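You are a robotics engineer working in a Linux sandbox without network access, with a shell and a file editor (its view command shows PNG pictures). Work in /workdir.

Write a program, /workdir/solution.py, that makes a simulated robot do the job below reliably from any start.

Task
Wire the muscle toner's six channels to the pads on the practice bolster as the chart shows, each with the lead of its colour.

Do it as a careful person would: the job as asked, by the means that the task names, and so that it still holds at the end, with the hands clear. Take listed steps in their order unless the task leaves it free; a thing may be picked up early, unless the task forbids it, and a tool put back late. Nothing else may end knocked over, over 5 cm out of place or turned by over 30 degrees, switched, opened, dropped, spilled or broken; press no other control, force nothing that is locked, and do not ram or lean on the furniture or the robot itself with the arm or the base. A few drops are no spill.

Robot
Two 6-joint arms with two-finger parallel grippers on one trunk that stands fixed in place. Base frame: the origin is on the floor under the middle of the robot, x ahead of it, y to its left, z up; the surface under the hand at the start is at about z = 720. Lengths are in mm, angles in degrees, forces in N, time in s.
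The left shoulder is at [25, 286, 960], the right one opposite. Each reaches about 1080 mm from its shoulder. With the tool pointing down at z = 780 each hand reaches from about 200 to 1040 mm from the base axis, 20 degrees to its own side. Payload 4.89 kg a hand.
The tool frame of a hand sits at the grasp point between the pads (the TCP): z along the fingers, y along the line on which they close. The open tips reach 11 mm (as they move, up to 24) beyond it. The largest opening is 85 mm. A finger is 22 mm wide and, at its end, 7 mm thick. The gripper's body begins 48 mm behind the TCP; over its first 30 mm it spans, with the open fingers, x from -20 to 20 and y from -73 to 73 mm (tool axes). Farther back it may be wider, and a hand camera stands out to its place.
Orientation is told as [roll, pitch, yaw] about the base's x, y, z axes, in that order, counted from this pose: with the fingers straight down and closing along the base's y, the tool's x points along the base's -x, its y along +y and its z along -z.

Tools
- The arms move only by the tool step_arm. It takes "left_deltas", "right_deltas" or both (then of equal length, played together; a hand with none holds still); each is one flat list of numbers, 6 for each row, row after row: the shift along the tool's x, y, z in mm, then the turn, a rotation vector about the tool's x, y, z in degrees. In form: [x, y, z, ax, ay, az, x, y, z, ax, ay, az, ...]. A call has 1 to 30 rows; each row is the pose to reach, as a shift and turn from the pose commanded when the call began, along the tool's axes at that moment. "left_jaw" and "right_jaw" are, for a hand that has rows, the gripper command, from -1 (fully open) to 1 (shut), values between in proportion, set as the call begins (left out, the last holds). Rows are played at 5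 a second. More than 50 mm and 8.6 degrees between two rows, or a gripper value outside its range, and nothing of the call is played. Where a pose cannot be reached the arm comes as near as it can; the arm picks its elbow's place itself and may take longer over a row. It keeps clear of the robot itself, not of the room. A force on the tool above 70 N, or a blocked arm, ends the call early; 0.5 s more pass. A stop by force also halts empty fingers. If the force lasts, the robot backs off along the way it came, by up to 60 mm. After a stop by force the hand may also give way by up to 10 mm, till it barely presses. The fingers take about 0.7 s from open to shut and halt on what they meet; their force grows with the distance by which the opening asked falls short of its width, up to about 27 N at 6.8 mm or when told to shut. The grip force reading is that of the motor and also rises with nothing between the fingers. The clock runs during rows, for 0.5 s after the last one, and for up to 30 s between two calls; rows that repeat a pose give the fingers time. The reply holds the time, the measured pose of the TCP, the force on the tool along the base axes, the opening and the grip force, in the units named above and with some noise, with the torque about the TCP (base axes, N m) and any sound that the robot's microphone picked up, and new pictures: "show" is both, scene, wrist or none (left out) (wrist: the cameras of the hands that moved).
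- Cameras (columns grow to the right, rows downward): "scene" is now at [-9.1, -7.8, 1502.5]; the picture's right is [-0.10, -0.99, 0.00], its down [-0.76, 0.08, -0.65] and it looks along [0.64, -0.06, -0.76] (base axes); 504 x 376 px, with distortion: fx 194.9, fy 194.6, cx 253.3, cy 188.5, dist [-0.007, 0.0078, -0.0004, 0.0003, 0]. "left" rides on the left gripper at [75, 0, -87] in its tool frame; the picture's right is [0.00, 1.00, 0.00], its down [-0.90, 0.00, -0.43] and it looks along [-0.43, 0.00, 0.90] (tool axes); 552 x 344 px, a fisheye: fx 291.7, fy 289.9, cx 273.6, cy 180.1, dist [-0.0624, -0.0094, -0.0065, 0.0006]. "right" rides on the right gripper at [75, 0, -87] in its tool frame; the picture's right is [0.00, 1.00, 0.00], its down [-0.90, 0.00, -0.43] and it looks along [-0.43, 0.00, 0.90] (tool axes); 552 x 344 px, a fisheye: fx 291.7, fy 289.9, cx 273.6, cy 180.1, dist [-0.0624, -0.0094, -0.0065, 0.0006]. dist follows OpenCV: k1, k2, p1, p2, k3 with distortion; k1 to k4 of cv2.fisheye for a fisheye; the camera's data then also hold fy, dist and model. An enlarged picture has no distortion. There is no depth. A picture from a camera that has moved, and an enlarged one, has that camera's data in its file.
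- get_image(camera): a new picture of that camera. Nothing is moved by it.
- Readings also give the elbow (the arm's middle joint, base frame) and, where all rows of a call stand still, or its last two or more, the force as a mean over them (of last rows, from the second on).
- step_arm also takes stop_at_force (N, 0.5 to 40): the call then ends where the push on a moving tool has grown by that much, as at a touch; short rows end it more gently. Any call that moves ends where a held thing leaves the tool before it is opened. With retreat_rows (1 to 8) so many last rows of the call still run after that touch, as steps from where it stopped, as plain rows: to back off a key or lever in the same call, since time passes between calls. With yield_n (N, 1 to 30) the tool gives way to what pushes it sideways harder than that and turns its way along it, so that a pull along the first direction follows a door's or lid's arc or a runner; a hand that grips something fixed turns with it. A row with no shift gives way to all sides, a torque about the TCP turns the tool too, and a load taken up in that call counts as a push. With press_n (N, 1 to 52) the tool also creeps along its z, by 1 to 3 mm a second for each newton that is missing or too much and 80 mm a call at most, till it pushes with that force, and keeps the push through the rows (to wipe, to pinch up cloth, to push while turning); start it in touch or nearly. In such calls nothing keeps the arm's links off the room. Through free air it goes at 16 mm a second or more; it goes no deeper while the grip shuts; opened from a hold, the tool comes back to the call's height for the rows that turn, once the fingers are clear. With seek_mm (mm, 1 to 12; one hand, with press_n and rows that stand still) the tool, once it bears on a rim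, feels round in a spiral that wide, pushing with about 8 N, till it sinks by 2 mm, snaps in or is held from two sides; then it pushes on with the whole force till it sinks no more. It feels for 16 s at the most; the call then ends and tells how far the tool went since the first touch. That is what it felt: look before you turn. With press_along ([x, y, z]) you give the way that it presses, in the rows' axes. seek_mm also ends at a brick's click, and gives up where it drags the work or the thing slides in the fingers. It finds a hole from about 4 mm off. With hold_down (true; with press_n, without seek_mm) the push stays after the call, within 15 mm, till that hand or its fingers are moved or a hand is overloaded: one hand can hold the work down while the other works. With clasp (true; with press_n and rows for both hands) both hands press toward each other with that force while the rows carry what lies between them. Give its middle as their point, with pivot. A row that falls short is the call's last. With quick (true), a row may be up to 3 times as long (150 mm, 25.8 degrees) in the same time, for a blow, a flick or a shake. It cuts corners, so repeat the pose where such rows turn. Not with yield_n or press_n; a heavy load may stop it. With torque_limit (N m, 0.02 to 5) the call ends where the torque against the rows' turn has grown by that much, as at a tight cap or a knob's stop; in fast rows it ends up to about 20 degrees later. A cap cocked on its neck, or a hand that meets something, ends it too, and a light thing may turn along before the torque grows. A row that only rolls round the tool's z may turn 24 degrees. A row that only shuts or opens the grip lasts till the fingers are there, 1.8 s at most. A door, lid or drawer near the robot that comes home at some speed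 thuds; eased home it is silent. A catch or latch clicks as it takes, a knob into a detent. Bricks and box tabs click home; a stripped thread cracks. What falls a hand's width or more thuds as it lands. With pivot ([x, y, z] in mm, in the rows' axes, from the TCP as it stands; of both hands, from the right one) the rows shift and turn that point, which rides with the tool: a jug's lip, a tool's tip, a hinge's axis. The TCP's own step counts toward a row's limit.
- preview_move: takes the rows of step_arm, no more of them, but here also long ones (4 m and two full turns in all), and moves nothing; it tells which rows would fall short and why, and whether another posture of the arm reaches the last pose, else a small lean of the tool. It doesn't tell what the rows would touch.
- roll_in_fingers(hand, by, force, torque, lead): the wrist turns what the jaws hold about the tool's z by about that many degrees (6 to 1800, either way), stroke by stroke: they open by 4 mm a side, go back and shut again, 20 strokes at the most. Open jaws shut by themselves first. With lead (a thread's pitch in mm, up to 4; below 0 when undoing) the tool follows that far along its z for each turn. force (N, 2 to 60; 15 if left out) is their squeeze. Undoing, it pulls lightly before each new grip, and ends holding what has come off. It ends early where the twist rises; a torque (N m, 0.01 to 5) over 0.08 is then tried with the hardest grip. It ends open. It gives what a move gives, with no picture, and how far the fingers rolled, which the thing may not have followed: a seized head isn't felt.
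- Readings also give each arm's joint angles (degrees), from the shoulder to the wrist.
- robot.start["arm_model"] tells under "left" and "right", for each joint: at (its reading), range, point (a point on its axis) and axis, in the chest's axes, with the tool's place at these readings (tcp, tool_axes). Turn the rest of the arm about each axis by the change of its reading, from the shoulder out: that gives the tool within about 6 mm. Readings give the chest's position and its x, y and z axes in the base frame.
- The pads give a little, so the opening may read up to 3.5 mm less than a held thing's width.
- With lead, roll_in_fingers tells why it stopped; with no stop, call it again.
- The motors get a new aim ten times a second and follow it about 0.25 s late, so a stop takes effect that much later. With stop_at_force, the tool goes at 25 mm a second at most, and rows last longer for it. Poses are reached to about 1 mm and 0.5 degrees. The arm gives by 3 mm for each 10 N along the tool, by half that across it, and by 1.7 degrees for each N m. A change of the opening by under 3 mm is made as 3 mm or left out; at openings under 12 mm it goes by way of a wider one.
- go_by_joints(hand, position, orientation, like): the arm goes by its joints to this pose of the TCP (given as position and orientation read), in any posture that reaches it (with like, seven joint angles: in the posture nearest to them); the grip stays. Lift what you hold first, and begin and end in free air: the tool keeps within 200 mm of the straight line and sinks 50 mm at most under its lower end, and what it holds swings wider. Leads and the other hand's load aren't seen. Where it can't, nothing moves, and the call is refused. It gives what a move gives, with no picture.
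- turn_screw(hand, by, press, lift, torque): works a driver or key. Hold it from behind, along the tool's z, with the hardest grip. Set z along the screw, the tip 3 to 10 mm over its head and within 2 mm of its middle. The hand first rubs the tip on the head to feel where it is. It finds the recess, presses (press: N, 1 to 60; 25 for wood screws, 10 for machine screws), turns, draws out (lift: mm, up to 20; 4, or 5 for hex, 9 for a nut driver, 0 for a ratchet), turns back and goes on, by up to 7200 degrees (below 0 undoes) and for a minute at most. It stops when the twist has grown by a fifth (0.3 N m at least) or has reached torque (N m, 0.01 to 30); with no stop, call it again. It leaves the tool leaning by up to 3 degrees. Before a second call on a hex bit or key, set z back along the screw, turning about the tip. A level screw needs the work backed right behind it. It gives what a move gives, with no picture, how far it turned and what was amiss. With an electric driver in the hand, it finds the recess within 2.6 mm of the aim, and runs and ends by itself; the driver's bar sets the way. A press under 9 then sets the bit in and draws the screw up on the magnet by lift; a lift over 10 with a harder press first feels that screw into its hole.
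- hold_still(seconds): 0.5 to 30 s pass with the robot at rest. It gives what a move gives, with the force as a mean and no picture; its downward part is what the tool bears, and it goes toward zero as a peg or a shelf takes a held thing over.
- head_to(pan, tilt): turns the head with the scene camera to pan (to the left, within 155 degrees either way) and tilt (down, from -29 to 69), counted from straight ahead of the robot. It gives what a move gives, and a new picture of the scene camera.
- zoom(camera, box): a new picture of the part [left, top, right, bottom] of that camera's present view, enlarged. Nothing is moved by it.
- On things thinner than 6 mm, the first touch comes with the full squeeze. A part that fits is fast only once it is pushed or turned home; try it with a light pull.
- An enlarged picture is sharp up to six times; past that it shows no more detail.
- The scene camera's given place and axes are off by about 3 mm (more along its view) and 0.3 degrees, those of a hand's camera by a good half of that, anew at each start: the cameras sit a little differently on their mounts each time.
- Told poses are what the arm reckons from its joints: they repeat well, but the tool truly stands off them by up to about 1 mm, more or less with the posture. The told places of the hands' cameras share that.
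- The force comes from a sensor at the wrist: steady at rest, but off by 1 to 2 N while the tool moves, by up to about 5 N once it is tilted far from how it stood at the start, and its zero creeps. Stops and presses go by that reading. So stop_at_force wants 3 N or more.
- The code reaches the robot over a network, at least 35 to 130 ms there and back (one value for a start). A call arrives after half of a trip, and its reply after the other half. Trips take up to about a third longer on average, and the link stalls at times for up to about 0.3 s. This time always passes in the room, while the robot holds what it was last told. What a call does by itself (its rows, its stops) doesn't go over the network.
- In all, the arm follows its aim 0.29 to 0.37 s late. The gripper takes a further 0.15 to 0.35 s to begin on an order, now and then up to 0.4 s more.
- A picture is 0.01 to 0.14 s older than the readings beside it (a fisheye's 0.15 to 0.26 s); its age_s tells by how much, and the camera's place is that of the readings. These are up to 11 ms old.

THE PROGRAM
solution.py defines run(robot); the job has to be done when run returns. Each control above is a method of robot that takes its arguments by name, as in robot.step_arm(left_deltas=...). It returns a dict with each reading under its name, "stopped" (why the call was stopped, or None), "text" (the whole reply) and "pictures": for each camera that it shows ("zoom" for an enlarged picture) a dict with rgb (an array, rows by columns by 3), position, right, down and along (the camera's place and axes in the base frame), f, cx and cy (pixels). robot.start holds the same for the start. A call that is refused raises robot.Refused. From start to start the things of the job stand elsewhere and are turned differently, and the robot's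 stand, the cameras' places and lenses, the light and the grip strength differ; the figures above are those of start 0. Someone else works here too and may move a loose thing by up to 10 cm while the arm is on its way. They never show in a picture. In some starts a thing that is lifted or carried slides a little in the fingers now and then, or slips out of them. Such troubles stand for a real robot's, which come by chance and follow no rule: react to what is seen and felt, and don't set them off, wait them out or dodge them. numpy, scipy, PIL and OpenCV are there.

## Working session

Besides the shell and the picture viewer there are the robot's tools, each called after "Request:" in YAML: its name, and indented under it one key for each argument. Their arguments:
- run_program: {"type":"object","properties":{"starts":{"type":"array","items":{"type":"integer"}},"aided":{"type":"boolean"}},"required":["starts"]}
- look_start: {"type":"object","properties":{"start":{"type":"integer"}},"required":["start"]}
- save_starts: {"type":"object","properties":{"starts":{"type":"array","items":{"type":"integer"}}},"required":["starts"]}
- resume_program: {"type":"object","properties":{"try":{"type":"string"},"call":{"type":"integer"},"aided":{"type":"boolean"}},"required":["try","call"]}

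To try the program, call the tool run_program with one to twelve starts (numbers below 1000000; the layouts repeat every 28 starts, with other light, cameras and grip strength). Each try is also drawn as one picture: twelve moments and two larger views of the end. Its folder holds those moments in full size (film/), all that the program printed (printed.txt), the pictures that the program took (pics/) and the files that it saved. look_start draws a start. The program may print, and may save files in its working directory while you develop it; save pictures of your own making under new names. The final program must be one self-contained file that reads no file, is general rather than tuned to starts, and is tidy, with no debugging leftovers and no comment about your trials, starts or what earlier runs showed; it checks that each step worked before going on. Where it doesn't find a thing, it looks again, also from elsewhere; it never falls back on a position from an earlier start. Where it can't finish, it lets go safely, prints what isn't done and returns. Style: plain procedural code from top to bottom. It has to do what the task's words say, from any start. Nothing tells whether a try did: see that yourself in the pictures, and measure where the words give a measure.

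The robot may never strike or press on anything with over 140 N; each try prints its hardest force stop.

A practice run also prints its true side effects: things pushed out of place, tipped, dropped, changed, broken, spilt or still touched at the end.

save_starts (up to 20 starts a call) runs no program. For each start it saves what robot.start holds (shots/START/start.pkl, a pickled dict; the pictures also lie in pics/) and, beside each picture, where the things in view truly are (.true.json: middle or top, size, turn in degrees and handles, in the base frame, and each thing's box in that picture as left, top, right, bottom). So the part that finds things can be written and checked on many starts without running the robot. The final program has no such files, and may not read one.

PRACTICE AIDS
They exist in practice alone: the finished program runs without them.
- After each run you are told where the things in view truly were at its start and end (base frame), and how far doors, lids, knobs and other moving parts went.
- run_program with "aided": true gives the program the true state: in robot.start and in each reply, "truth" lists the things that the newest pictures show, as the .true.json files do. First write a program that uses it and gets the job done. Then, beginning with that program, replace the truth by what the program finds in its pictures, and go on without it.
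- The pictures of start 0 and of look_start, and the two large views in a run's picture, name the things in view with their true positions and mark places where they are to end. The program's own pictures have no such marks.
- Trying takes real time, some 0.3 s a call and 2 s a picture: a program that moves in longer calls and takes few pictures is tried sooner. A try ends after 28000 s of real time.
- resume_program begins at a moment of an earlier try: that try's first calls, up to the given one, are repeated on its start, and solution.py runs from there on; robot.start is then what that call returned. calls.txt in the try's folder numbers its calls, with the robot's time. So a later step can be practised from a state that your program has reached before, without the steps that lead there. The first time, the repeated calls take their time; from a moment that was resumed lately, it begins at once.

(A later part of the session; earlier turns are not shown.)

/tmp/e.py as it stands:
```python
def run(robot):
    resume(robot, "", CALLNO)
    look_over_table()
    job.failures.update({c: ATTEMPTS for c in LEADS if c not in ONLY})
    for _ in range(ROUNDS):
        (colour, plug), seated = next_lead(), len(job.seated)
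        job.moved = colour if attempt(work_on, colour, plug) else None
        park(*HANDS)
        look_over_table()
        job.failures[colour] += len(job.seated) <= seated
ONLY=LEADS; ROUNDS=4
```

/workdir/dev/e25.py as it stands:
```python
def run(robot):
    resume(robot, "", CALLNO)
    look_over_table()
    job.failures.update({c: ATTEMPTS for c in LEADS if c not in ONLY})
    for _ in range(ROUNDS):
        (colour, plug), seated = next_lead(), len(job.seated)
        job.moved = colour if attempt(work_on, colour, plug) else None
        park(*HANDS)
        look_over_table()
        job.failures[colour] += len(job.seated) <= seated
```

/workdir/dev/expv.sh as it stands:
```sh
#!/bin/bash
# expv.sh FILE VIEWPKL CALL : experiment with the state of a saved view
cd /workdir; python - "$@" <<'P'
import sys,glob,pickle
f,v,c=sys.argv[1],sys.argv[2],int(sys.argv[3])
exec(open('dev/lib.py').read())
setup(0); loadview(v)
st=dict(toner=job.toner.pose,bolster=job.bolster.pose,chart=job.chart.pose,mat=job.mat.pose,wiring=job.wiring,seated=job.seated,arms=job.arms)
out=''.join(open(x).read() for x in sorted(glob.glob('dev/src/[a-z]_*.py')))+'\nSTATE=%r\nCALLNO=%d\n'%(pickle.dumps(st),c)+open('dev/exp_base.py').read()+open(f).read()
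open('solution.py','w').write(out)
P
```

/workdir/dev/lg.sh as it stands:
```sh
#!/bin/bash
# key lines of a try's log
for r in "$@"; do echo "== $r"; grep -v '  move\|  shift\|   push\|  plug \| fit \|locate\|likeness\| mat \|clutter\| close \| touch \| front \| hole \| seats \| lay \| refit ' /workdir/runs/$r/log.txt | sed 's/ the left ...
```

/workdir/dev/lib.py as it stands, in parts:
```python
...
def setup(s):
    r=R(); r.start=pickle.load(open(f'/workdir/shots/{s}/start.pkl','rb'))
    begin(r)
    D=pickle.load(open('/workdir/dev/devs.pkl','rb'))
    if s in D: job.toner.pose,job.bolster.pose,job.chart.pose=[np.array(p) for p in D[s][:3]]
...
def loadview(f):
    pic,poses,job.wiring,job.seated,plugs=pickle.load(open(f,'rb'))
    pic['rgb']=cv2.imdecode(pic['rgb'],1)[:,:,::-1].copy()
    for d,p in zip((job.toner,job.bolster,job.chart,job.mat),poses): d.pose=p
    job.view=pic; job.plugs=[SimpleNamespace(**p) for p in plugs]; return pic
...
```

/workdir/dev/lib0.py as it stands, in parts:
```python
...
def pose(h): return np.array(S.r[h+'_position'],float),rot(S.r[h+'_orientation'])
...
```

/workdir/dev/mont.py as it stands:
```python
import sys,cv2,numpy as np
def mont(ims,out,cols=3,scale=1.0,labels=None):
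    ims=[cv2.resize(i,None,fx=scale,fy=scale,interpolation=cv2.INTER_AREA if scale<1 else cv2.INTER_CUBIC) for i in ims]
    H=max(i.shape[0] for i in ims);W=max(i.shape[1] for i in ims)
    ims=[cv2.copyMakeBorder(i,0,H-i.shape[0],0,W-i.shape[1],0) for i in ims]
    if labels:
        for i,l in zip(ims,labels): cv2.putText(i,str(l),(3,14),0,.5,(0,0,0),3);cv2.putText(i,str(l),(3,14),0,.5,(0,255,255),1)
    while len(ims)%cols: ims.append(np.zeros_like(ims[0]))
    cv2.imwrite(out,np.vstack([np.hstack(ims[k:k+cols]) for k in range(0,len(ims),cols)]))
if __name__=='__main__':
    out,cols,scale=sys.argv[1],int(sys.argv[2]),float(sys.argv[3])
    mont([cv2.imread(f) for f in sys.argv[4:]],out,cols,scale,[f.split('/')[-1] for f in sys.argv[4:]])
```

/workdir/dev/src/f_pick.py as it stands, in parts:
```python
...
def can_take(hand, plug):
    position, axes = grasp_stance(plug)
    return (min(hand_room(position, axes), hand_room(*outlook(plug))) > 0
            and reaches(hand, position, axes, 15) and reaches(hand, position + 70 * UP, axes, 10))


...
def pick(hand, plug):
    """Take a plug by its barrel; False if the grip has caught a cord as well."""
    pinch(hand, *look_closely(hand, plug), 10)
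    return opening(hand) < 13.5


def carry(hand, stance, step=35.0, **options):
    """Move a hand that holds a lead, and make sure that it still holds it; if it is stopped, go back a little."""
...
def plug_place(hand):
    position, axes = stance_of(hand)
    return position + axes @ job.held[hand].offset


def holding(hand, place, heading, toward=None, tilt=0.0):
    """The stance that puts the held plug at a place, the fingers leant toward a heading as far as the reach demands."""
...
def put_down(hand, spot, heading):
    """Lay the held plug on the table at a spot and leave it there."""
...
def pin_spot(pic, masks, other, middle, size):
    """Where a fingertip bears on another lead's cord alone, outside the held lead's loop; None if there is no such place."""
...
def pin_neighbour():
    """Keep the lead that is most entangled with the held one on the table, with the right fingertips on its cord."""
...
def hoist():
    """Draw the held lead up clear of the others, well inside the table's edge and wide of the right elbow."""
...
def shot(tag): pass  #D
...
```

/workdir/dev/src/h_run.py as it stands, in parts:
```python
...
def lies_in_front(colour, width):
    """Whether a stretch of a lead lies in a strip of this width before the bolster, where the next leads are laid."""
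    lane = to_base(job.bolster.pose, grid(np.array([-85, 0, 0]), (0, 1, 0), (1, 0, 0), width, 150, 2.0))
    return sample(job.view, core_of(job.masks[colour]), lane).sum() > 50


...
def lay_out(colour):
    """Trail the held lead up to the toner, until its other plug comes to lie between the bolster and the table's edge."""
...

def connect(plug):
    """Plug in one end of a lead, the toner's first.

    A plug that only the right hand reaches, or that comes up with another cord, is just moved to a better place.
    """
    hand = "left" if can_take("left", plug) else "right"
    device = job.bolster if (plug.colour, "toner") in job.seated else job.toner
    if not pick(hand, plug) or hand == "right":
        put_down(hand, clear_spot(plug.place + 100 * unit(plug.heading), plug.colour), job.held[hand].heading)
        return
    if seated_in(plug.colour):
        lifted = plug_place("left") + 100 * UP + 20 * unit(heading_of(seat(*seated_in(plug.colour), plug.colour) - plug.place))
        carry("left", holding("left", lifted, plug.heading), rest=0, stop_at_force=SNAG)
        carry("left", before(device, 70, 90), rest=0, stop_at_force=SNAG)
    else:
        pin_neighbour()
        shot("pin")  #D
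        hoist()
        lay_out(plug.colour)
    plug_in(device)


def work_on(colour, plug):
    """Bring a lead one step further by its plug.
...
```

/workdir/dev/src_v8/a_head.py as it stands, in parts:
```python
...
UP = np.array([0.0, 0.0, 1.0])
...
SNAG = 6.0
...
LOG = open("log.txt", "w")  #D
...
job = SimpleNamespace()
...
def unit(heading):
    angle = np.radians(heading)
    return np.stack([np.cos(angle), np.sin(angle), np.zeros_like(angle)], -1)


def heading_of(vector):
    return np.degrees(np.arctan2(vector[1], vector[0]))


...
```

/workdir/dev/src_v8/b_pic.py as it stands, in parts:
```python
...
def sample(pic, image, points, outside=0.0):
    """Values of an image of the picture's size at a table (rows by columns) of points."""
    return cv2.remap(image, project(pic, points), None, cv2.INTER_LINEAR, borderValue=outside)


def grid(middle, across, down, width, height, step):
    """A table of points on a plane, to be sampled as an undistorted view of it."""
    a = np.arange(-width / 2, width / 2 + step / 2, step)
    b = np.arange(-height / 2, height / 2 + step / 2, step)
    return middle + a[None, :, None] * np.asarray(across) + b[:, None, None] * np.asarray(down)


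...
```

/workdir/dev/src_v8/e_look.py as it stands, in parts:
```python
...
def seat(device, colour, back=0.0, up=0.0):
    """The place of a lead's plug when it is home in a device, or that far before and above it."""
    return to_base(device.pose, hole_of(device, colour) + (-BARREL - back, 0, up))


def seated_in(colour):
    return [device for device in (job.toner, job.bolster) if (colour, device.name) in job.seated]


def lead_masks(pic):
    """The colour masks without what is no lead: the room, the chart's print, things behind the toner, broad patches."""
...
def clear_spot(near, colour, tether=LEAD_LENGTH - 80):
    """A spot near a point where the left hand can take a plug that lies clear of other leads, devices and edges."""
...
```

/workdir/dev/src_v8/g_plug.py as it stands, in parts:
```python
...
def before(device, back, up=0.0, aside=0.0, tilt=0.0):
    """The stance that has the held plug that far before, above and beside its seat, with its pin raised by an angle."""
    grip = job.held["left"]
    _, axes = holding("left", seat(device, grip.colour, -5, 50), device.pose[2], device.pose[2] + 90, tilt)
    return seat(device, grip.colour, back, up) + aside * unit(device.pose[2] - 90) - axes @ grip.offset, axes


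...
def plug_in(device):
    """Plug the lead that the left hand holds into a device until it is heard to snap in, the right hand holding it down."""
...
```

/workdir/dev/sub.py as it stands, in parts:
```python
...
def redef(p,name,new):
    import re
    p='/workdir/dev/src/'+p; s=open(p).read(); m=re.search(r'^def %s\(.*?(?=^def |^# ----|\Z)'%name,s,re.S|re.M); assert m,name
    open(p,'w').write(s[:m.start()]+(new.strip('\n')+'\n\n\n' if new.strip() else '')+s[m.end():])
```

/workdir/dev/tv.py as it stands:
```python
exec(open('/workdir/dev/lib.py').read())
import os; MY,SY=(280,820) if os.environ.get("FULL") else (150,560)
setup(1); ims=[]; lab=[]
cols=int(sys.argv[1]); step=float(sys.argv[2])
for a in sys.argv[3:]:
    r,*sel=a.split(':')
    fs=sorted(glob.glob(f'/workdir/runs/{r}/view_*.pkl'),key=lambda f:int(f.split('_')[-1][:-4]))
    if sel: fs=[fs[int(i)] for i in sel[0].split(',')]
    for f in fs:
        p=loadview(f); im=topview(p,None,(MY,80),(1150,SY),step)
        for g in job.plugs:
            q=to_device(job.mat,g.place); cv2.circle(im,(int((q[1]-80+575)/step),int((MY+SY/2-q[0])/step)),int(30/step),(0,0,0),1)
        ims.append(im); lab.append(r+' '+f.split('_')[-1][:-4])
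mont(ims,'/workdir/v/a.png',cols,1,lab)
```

```bash
cd /workdir && cut -c1-150 runs/070_start71/log.txt; python dev/mont.py v/a.png 4 0.9 $(ls runs/070_start71/pics/*zoom*.png | tail -7)
```

```text
582#248   shift left [0.0, 0.0, 10.0] at [573.8, -82.4, 1176.9] F [2.1, 2.6, -5.3] w 12.0 
584#249   shift left [0.0, 0.0, 10.0] at [573.9, -82.3, 1187.7] F [1.9, 3.2, -5.1] w 12.0 
585#250   shift left [0.0, 0.0, 10.0] at [573.8, -82.1, 1197.5] F [2.2, 2.2, -5.6] w 12.0 
587#251   shift left [0.0, 0.0, 10.0] at [574.4, -82.0, 1206.3] F [1.8, 3.0, -6.7] w 12.0 
588#254   shift left [0.0, 0.0, 10.0] at [573.7, -82.1, 1216.9] F [2.8, 3.2, -7.0] w 12.0 
590#255   shift left [0.0, 0.0, 10.0] at [574.5, -81.9, 1226.1] F [3.0, 2.9, -7.3] w 12.0 
591#256   shift left [0.0, 0.0, 10.0] at [574.7, -81.7, 1235.7] F [3.3, 4.1, -8.5] w 12.0 
593#257   shift left [0.0, 0.0, 10.0] at [575.8, -81.6, 1245.1] F [4.0, 4.9, -11.7] w 12.0 
594#260   shift left [0.0, 0.0, 10.0] at [576.0, -82.0, 1255.7] F [4.4, 5.2, -11.8] w 12.0 
596#261   shift left [0.0, 0.0, 10.0] at [576.1, -81.9, 1264.9] F [4.3, 5.5, -11.7] w 12.0 
597#262   shift left [0.0, 0.0, 10.0] at [576.1, -81.9, 1264.9] F [4.1, 5.4, -11.1] w 12.0 left hand out of reach, approached as far as the arm can: r
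598#263   shift left [0.0, 0.0, 10.0] at [575.2, -81.2, 1268.7] F [3.8, 5.3, -11.7] w 12.0 left hand out of reach, approached as far as the arm can: r
599#266   shift left [0.0, 0.0, 10.0] at [574.0, -80.0, 1272.2] F [3.7, 4.7, -11.7] w 12.0 left hand out of reach, approached as far as the arm can: r
600#267   shift left [0.0, 0.0, 10.0] at [573.1, -78.9, 1276.5] F [3.8, 4.4, -11.8] w 12.0 left hand out of reach, approached as far as the arm can: r
601#268   shift left [0.0, 0.0, 10.0] at [572.0, -77.6, 1279.6] F [4.3, 4.9, -11.8] w 12.0 left hand out of reach, approached as far as the arm can: r
602#269   shift left [0.0, 0.0, 10.0] at [570.8, -76.8, 1283.1] F [4.4, 5.4, -12.2] w 12.0 left hand out of reach, approached as far as the arm can: r
604#272   shift left [0.0, 0.0, 10.0] at [570.5, -76.3, 1286.9] F [4.7, 4.8, -12.6] w 12.4 left hand out of reach, approached as far as the arm can: r
605#273   shift left [0.0, 0.0, 10.0] at [569.2, -74.6, 1289.7] F [5.3, 4.9, -12.9] w 12.4 left hand out of reach, approached as far as the arm can: r
606#274   shift left [0.0, 0.0, 10.0] at [568.1, -74.1, 1293.5] F [4.8, 5.0, -13.4] w 12.4 left hand out of reach, approached as far as the arm can: r
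607#275   shift left [0.0, 0.0, 10.0] at [566.7, -72.5, 1297.3] F [4.9, 5.5, -13.1] w 12.4 left hand out of reach, approached as far as the arm can: r
608#278   shift left [0.0, 0.0, 10.0] at [566.1, -72.0, 1300.9] F [5.2, 5.9, -13.5] w 12.4 left hand out of reach, approached as far as the arm can: r
609#279   shift left [0.0, 0.0, 10.0] at [565.0, -70.7, 1303.6] F [5.5, 5.5, -13.5] w 12.4 left hand out of reach, approached as far as the arm can: r
```

View /workdir/v/a.png

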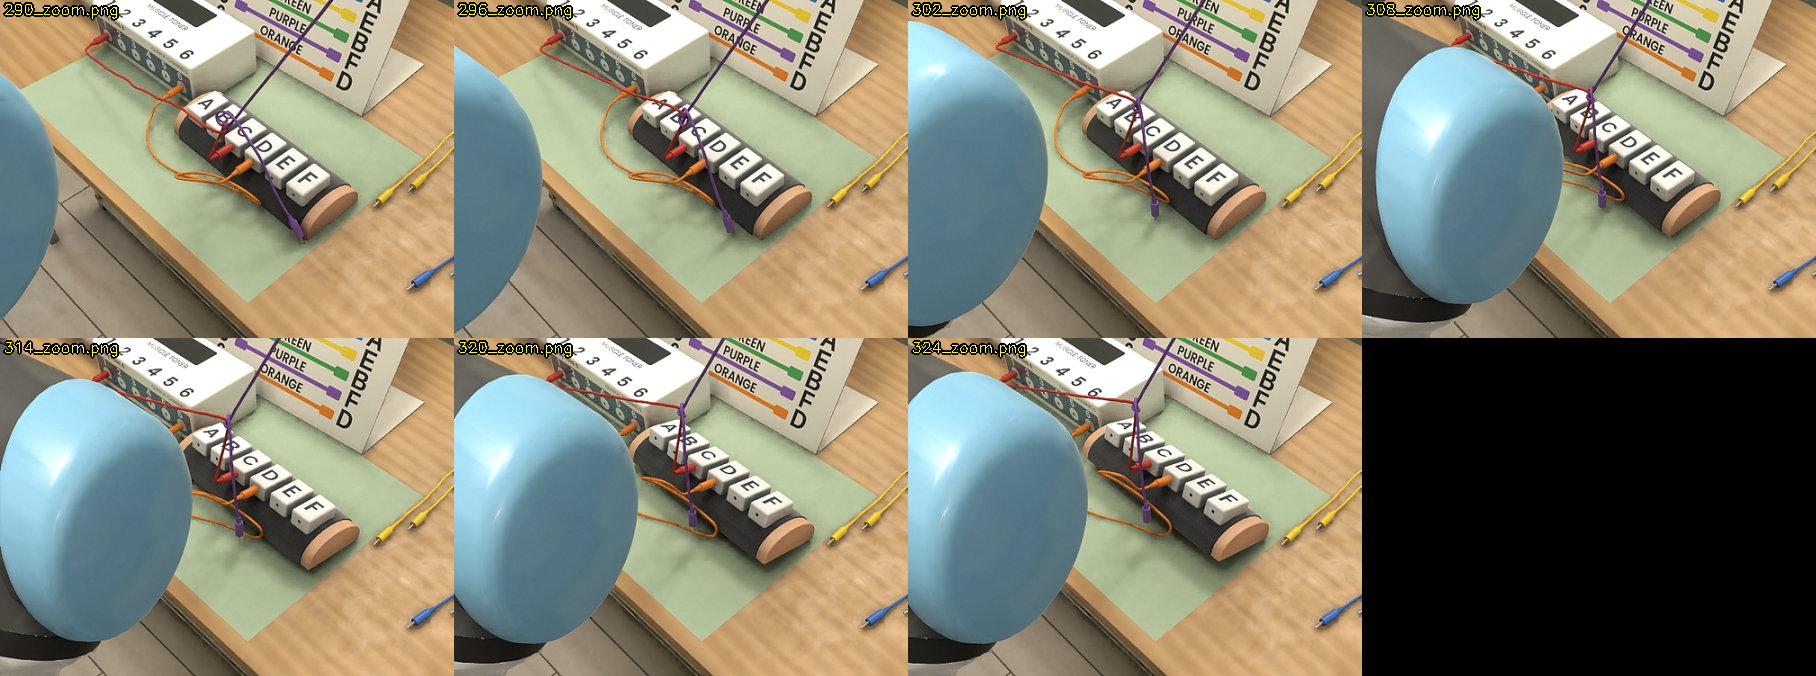

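```bash
cd /workdir && python - <<'E'
import sys; sys.path.insert(0,'dev')
from sub import *
redef('h_run.py','connect','''
def connect(plug):
    """Plug in one end of a lead, the toner's first.

    A plug that only the right hand reaches, or that comes up with another cord, is just moved to a better place.
    A loose lead is laid out first, unless it seems to be caught among the wired ones.
    """
    hand, colour = "left" if can_take("left", plug) else "right", plug.colour
    device = job.bolster if (colour, "toner") in job.seated else job.toner
    if not pick(hand, plug) or hand == "right":
        put_down(hand, clear_spot(plug.place + 100 * unit(plug.heading), colour), job.held[hand].heading)
        return
    if seated_in(colour) or (job.failures[colour] % 2 and lies_in_front(colour, 300)):
        lifted = plug_place("left") + 100 * UP + 20 * unit(heading_of(seat(job.toner, colour) - plug.place))
        carry("left", holding("left", lifted, plug.heading), rest=0, stop_at_force=SNAG)
        carry("left", before(device, 70, 90), rest=0, stop_at_force=SNAG)
    else:
        pin_neighbour()
        shot("pin")  #D
        hoist()
        lay_out(colour)
    plug_in(device)
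''')
E
(cat dev/e25.py | sed 's/^    for _ in range(ROUNDS):/    job.failures["purple"] = 1\n    while next_lead() and job.failures["purple"] < 9:/'; echo 'ONLY=["purple"]') > /tmp/e.py; dev/expv.sh /tmp/e.py runs/066_start71/view_259.pkl 259
```

```text
(no output)
```

Request:
resume_program:
  try: "066_start71"
  call: 259

```text
start 71: the program ran to its end; ended at 1084 s after 231 calls; force stops 0; side effects: none; picture: runs/071_start71/film.png
truly, at the start (base frame, mm): red toner lead middle [806.0, -370.0, 725.0]; red toner plug middle [640.0, -260.0, 726.0], turned 62.0 degrees; red toner plug middle [680.0, -303.0, 726.0], turned 60.0 degrees; blue toner lead middle [614.0, -339.0, 723.0]; blue toner plug middle [501.0, -170.0, 726.0], turned 38.0 degrees; blue toner plug middle [524.0, -234.0, 727.0], turned 33.0 degrees; yellow toner lead middle [797.0, -272.0, 722.0]; yellow toner plug middle [653.0, -131.0, 726.0], turned 49.0 degrees; yellow toner plug middle [684.0, -187.0, 726.0], turned 49.0 degrees; green toner lead middle [649.0, -333.0, 724.0]; green toner plug middle [465.0, -253.0, 726.0], turned 73.0 degrees; green toner plug middle [513.0, -296.0, 727.0], turned 70.0 degrees; purple toner lead middle [752.0, -303.0, 724.0]; purple toner plug middle [611.0, -154.0, 726.0], turned 45.0 degrees; purple toner plug middle [644.0, -216.0, 726.0], turned 44.0 degrees; orange toner lead middle [664.0, -314.0, 726.0]
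truly, at the end (base frame, mm): red toner lead middle [778.0, 257.0, 750.0]; red toner plug middle [705.0, 115.0, 775.0], turned -136.0 degrees; blue toner lead middle [614.0, -339.0, 723.0]; blue toner plug middle [501.0, -170.0, 726.0], turned 38.0 degrees; blue toner plug middle [524.0, -234.0, 727.0], turned 33.0 degrees; yellow toner lead middle [797.0, -272.0, 722.0]; yellow toner plug middle [653.0, -131.0, 726.0], turned 48.0 degrees; yellow toner plug middle [684.0, -187.0, 726.0], turned 48.0 degrees; green toner lead middle [649.0, -334.0, 724.0]; green toner plug middle [465.0, -253.0, 726.0], turned 73.0 degrees; green toner plug middle [513.0, -296.0, 727.0], turned 71.0 degrees; purple toner lead middle [689.0, 184.0, 775.0]; purple toner plug middle [899.0, 242.0, 756.0], turned -133.0 degrees; purple toner plug middle [607.0, 17.0, 776.0], turned 44.0 degrees; orange toner lead middle [690.0, 158.0, 741.0]; orange toner plug middle [868.0, 213.0, 756.0], turned -134.0 degrees
Setback: the left hand was held up on its way.
Setback: the left hand was held up on its way.
```

```bash
cd /workdir; dev/lg.sh 071_start71 | grep -v 'GRIP\|START' | cut -c1-150; python dev/tv.py 3 1.8 071_start71
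```

```text
== 071_start71
275 PICK left purple along -5.0 raised 0.3 width 12.4
297 HOME toner 64.5 1.0 w 12.0 0,-1,1/6.6 7,2,1/6.7 13,2,2/7.6 14,3,2/11.1
326 TROUBLE work_on the left hand was held up on its way
350 PICK left purple along 0.0 raised 0.3 width 2.8
351 DRAWOUT purple end 86.18 tether 380.73 hold [-147.6, 64.9, 6.0] spot [-79.0, 230.7, 0.0]
354 TROUBLE work_on the left hand was held up on its way
377 PICK left purple along 1.0 raised 3.8 width 12.4
401 HOME toner 64.5 0.0 w 12.0 1,1,1/4.7 12,3,1/4.7 19,2,2/4.9 27,6,2/5.2 36,4,4/5.5
410 HOME toner 64.5 1.0 w 8.1 1,-1,0/5.7 8,2,1/5.9 13,2,1/7.1 15,1,1/8.8 15,0,1/11.9
431 PICK left purple along 0.0 raised 0.3 width 3.2
432 DRAWOUT purple end 161.79 tether 315.25 hold [-100.1, 31.2, 6.0] spot [-101.8, 28.8, 0.0]
453 PICK left purple along -5.0 raised 0.5 width 12.0
477 HOME bolster 115.0 1.0 w 12.0 3,-0,2/6.7 8,-1,1/6.7 15,0,4/7.4 19,0,3/8.5 27,-1,4/8.5 26,0,2/11.1
```

View /workdir/v/a.png

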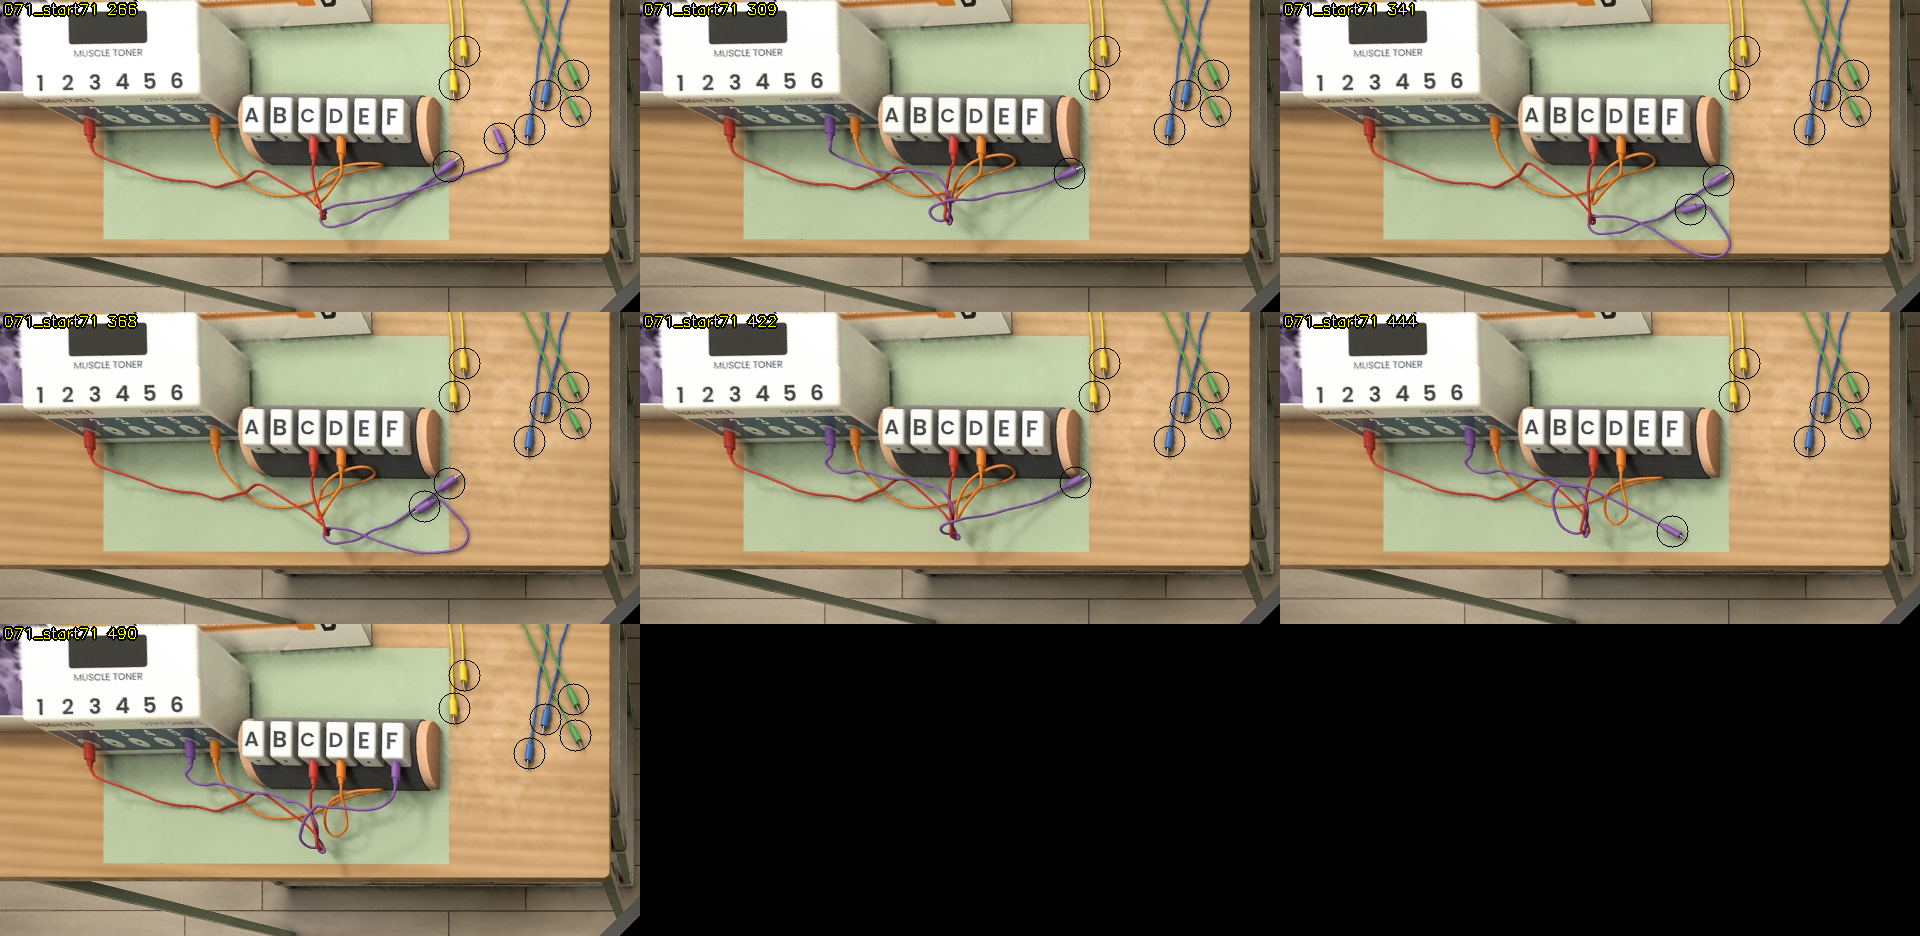

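```bash
cd /workdir && grep -h 'PIN' runs/04[89]_*/log.txt runs/05[12]_*/log.txt runs/066*/log.txt | grep None | grep ':\| at ' | cut -c1-100; grep -h 'PIN at' runs/04[89]_*/log.txt runs/05[12]_*/log.txt runs/066*/log.txt | wc -l; cat > dev/t_pin3.py <<'E'
exec(open('/workdir/dev/lib.py').read())
import os,io
setup(1); LOG=io.StringIO(); ims=[]; lab=[]
for r in sorted(glob.glob('runs/05[12]_start*')+glob.glob('runs/066_start*')):
    run=os.path.basename(r); fs=sorted(glob.glob(r+'/view_*.pkl'),key=lambda f:int(f.split('_')[-1][:-4])); L=list(open(r+'/log.txt'))
    for j,l in enumerate(L):
        w=l.split()
        if len(w)<3 or w[1]!='PIN' or w[2]=='at' or ':' not in l: continue
        n=int(w[0].split('#')[1]); other=w[2]
        if int(re.findall(other+r':(\d+)',l)[0])<500: continue
        colour=[x for x in L[:j] if ' PICK ' in x][-1].split()[3]
        mv=[x for x in L[:j] if ' move left' in x][-1]
        held=np.array([float(x) for x in re.findall(r'\[([-\d.]+), ([-\d.]+), ([-\d.]+)\]',mv)[0]])
        p=loadview([f for f in fs if int(f.split('_')[-1][:-4])<n][-1]); job.masks=lead_masks(p)
        job.held={'left':SimpleNamespace(colour=colour),'right':None}; plug_place=lambda h:held
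        s=pin_spot(p,job.masks,other,held,1100)
        mid=s.place if s else held*(1,1,0)+726*UP
        h=job.mat.pose[2]; im=sample(p,p['rgb'],grid(mid-3*UP,unit(h-90),-unit(h),110,110,0.6))[:,:,::-1].copy()
        if s: cv2.rectangle(im,(92-18,92-12),(92+18,92+12),(0,0,0),1)
        ims.append(im); lab.append('%s %s>%s'%(run.split('start')[1],colour[:3],other[:3]))
mont(ims,'v/a.png',10,1,lab)
E
timeout 570 python dev/t_pin3.py
```

```text
628#273 PIN green green:36 None
280#125 PIN at None
511#218 PIN at None
554#249 PIN orange orange:1696 None
277#127 PIN purple purple:24 None
1315#596 PIN yellow yellow:4800 None
970#443 PIN at None
287#129 PIN purple purple:28 None
544#229 PIN at None
52#25 PIN at None
1053#453 PIN at None
283#135 PIN at None
78#37 PIN yellow yellow:28 None
531#232 PIN at None
105
```

View /workdir/v/a.png

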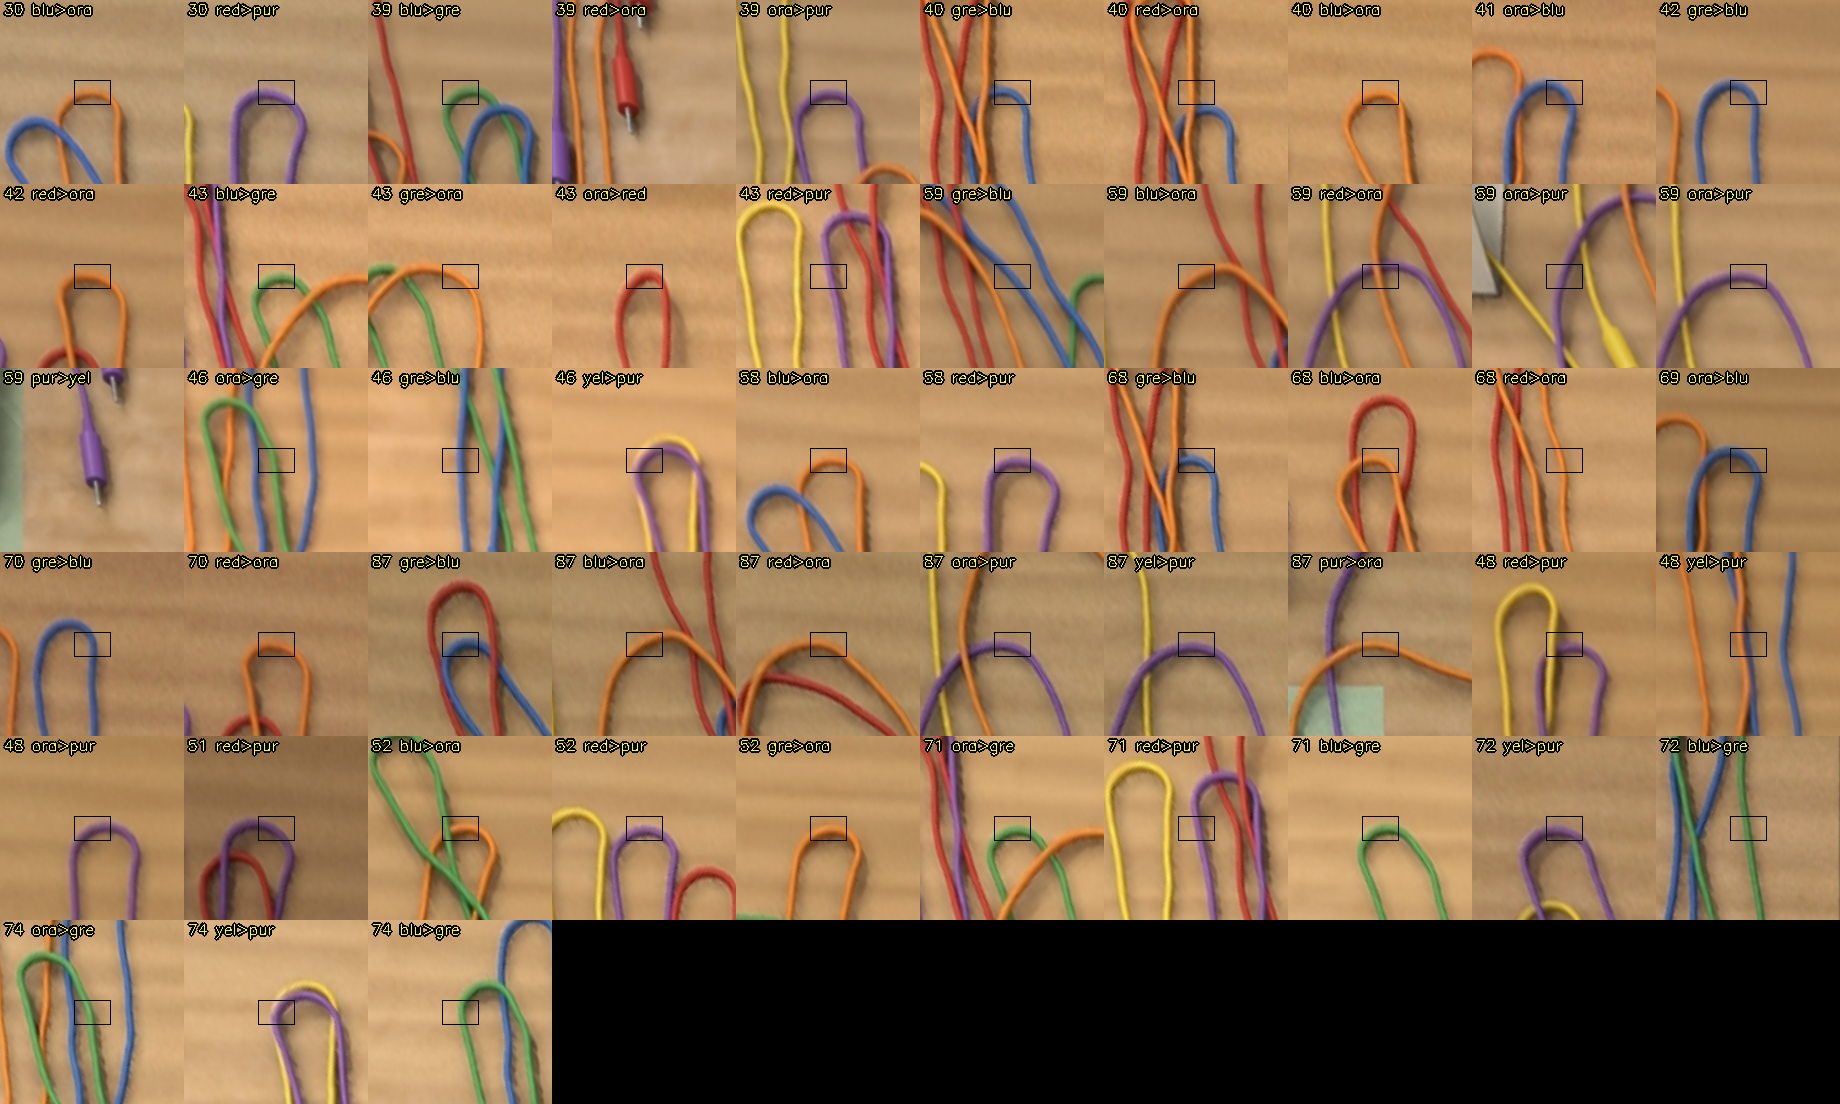

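```bash
cd /workdir; cat dev/build.sh; ls dev/src; wc -l dev/src/*; ls runs | tail -5
```

```text
#!/bin/bash
cd /workdir
if [ "$1" = final ]; then cat dev/src/[a-z]_*.py | grep -v '  #D$' > solution.py; else cat dev/src/[a-z]_*.py > solution.py; fi
python -c "import ast;ast.parse(open('solution.py').read())"; wc -l solution.py
a_head.py
b_pic.py
c_find.py
d_arm.py
e_look.py
f_pick.py
g_plug.py
h_run.py
   85 dev/src/a_head.py
  111 dev/src/b_pic.py
  209 dev/src/c_find.py
  170 dev/src/d_arm.py
  202 dev/src/e_look.py
  250 dev/src/f_pick.py
  299 dev/src/g_plug.py
  215 dev/src/h_run.py
 1541 total
067_start72
068_start71
069_start71
070_start71
071_start71
```

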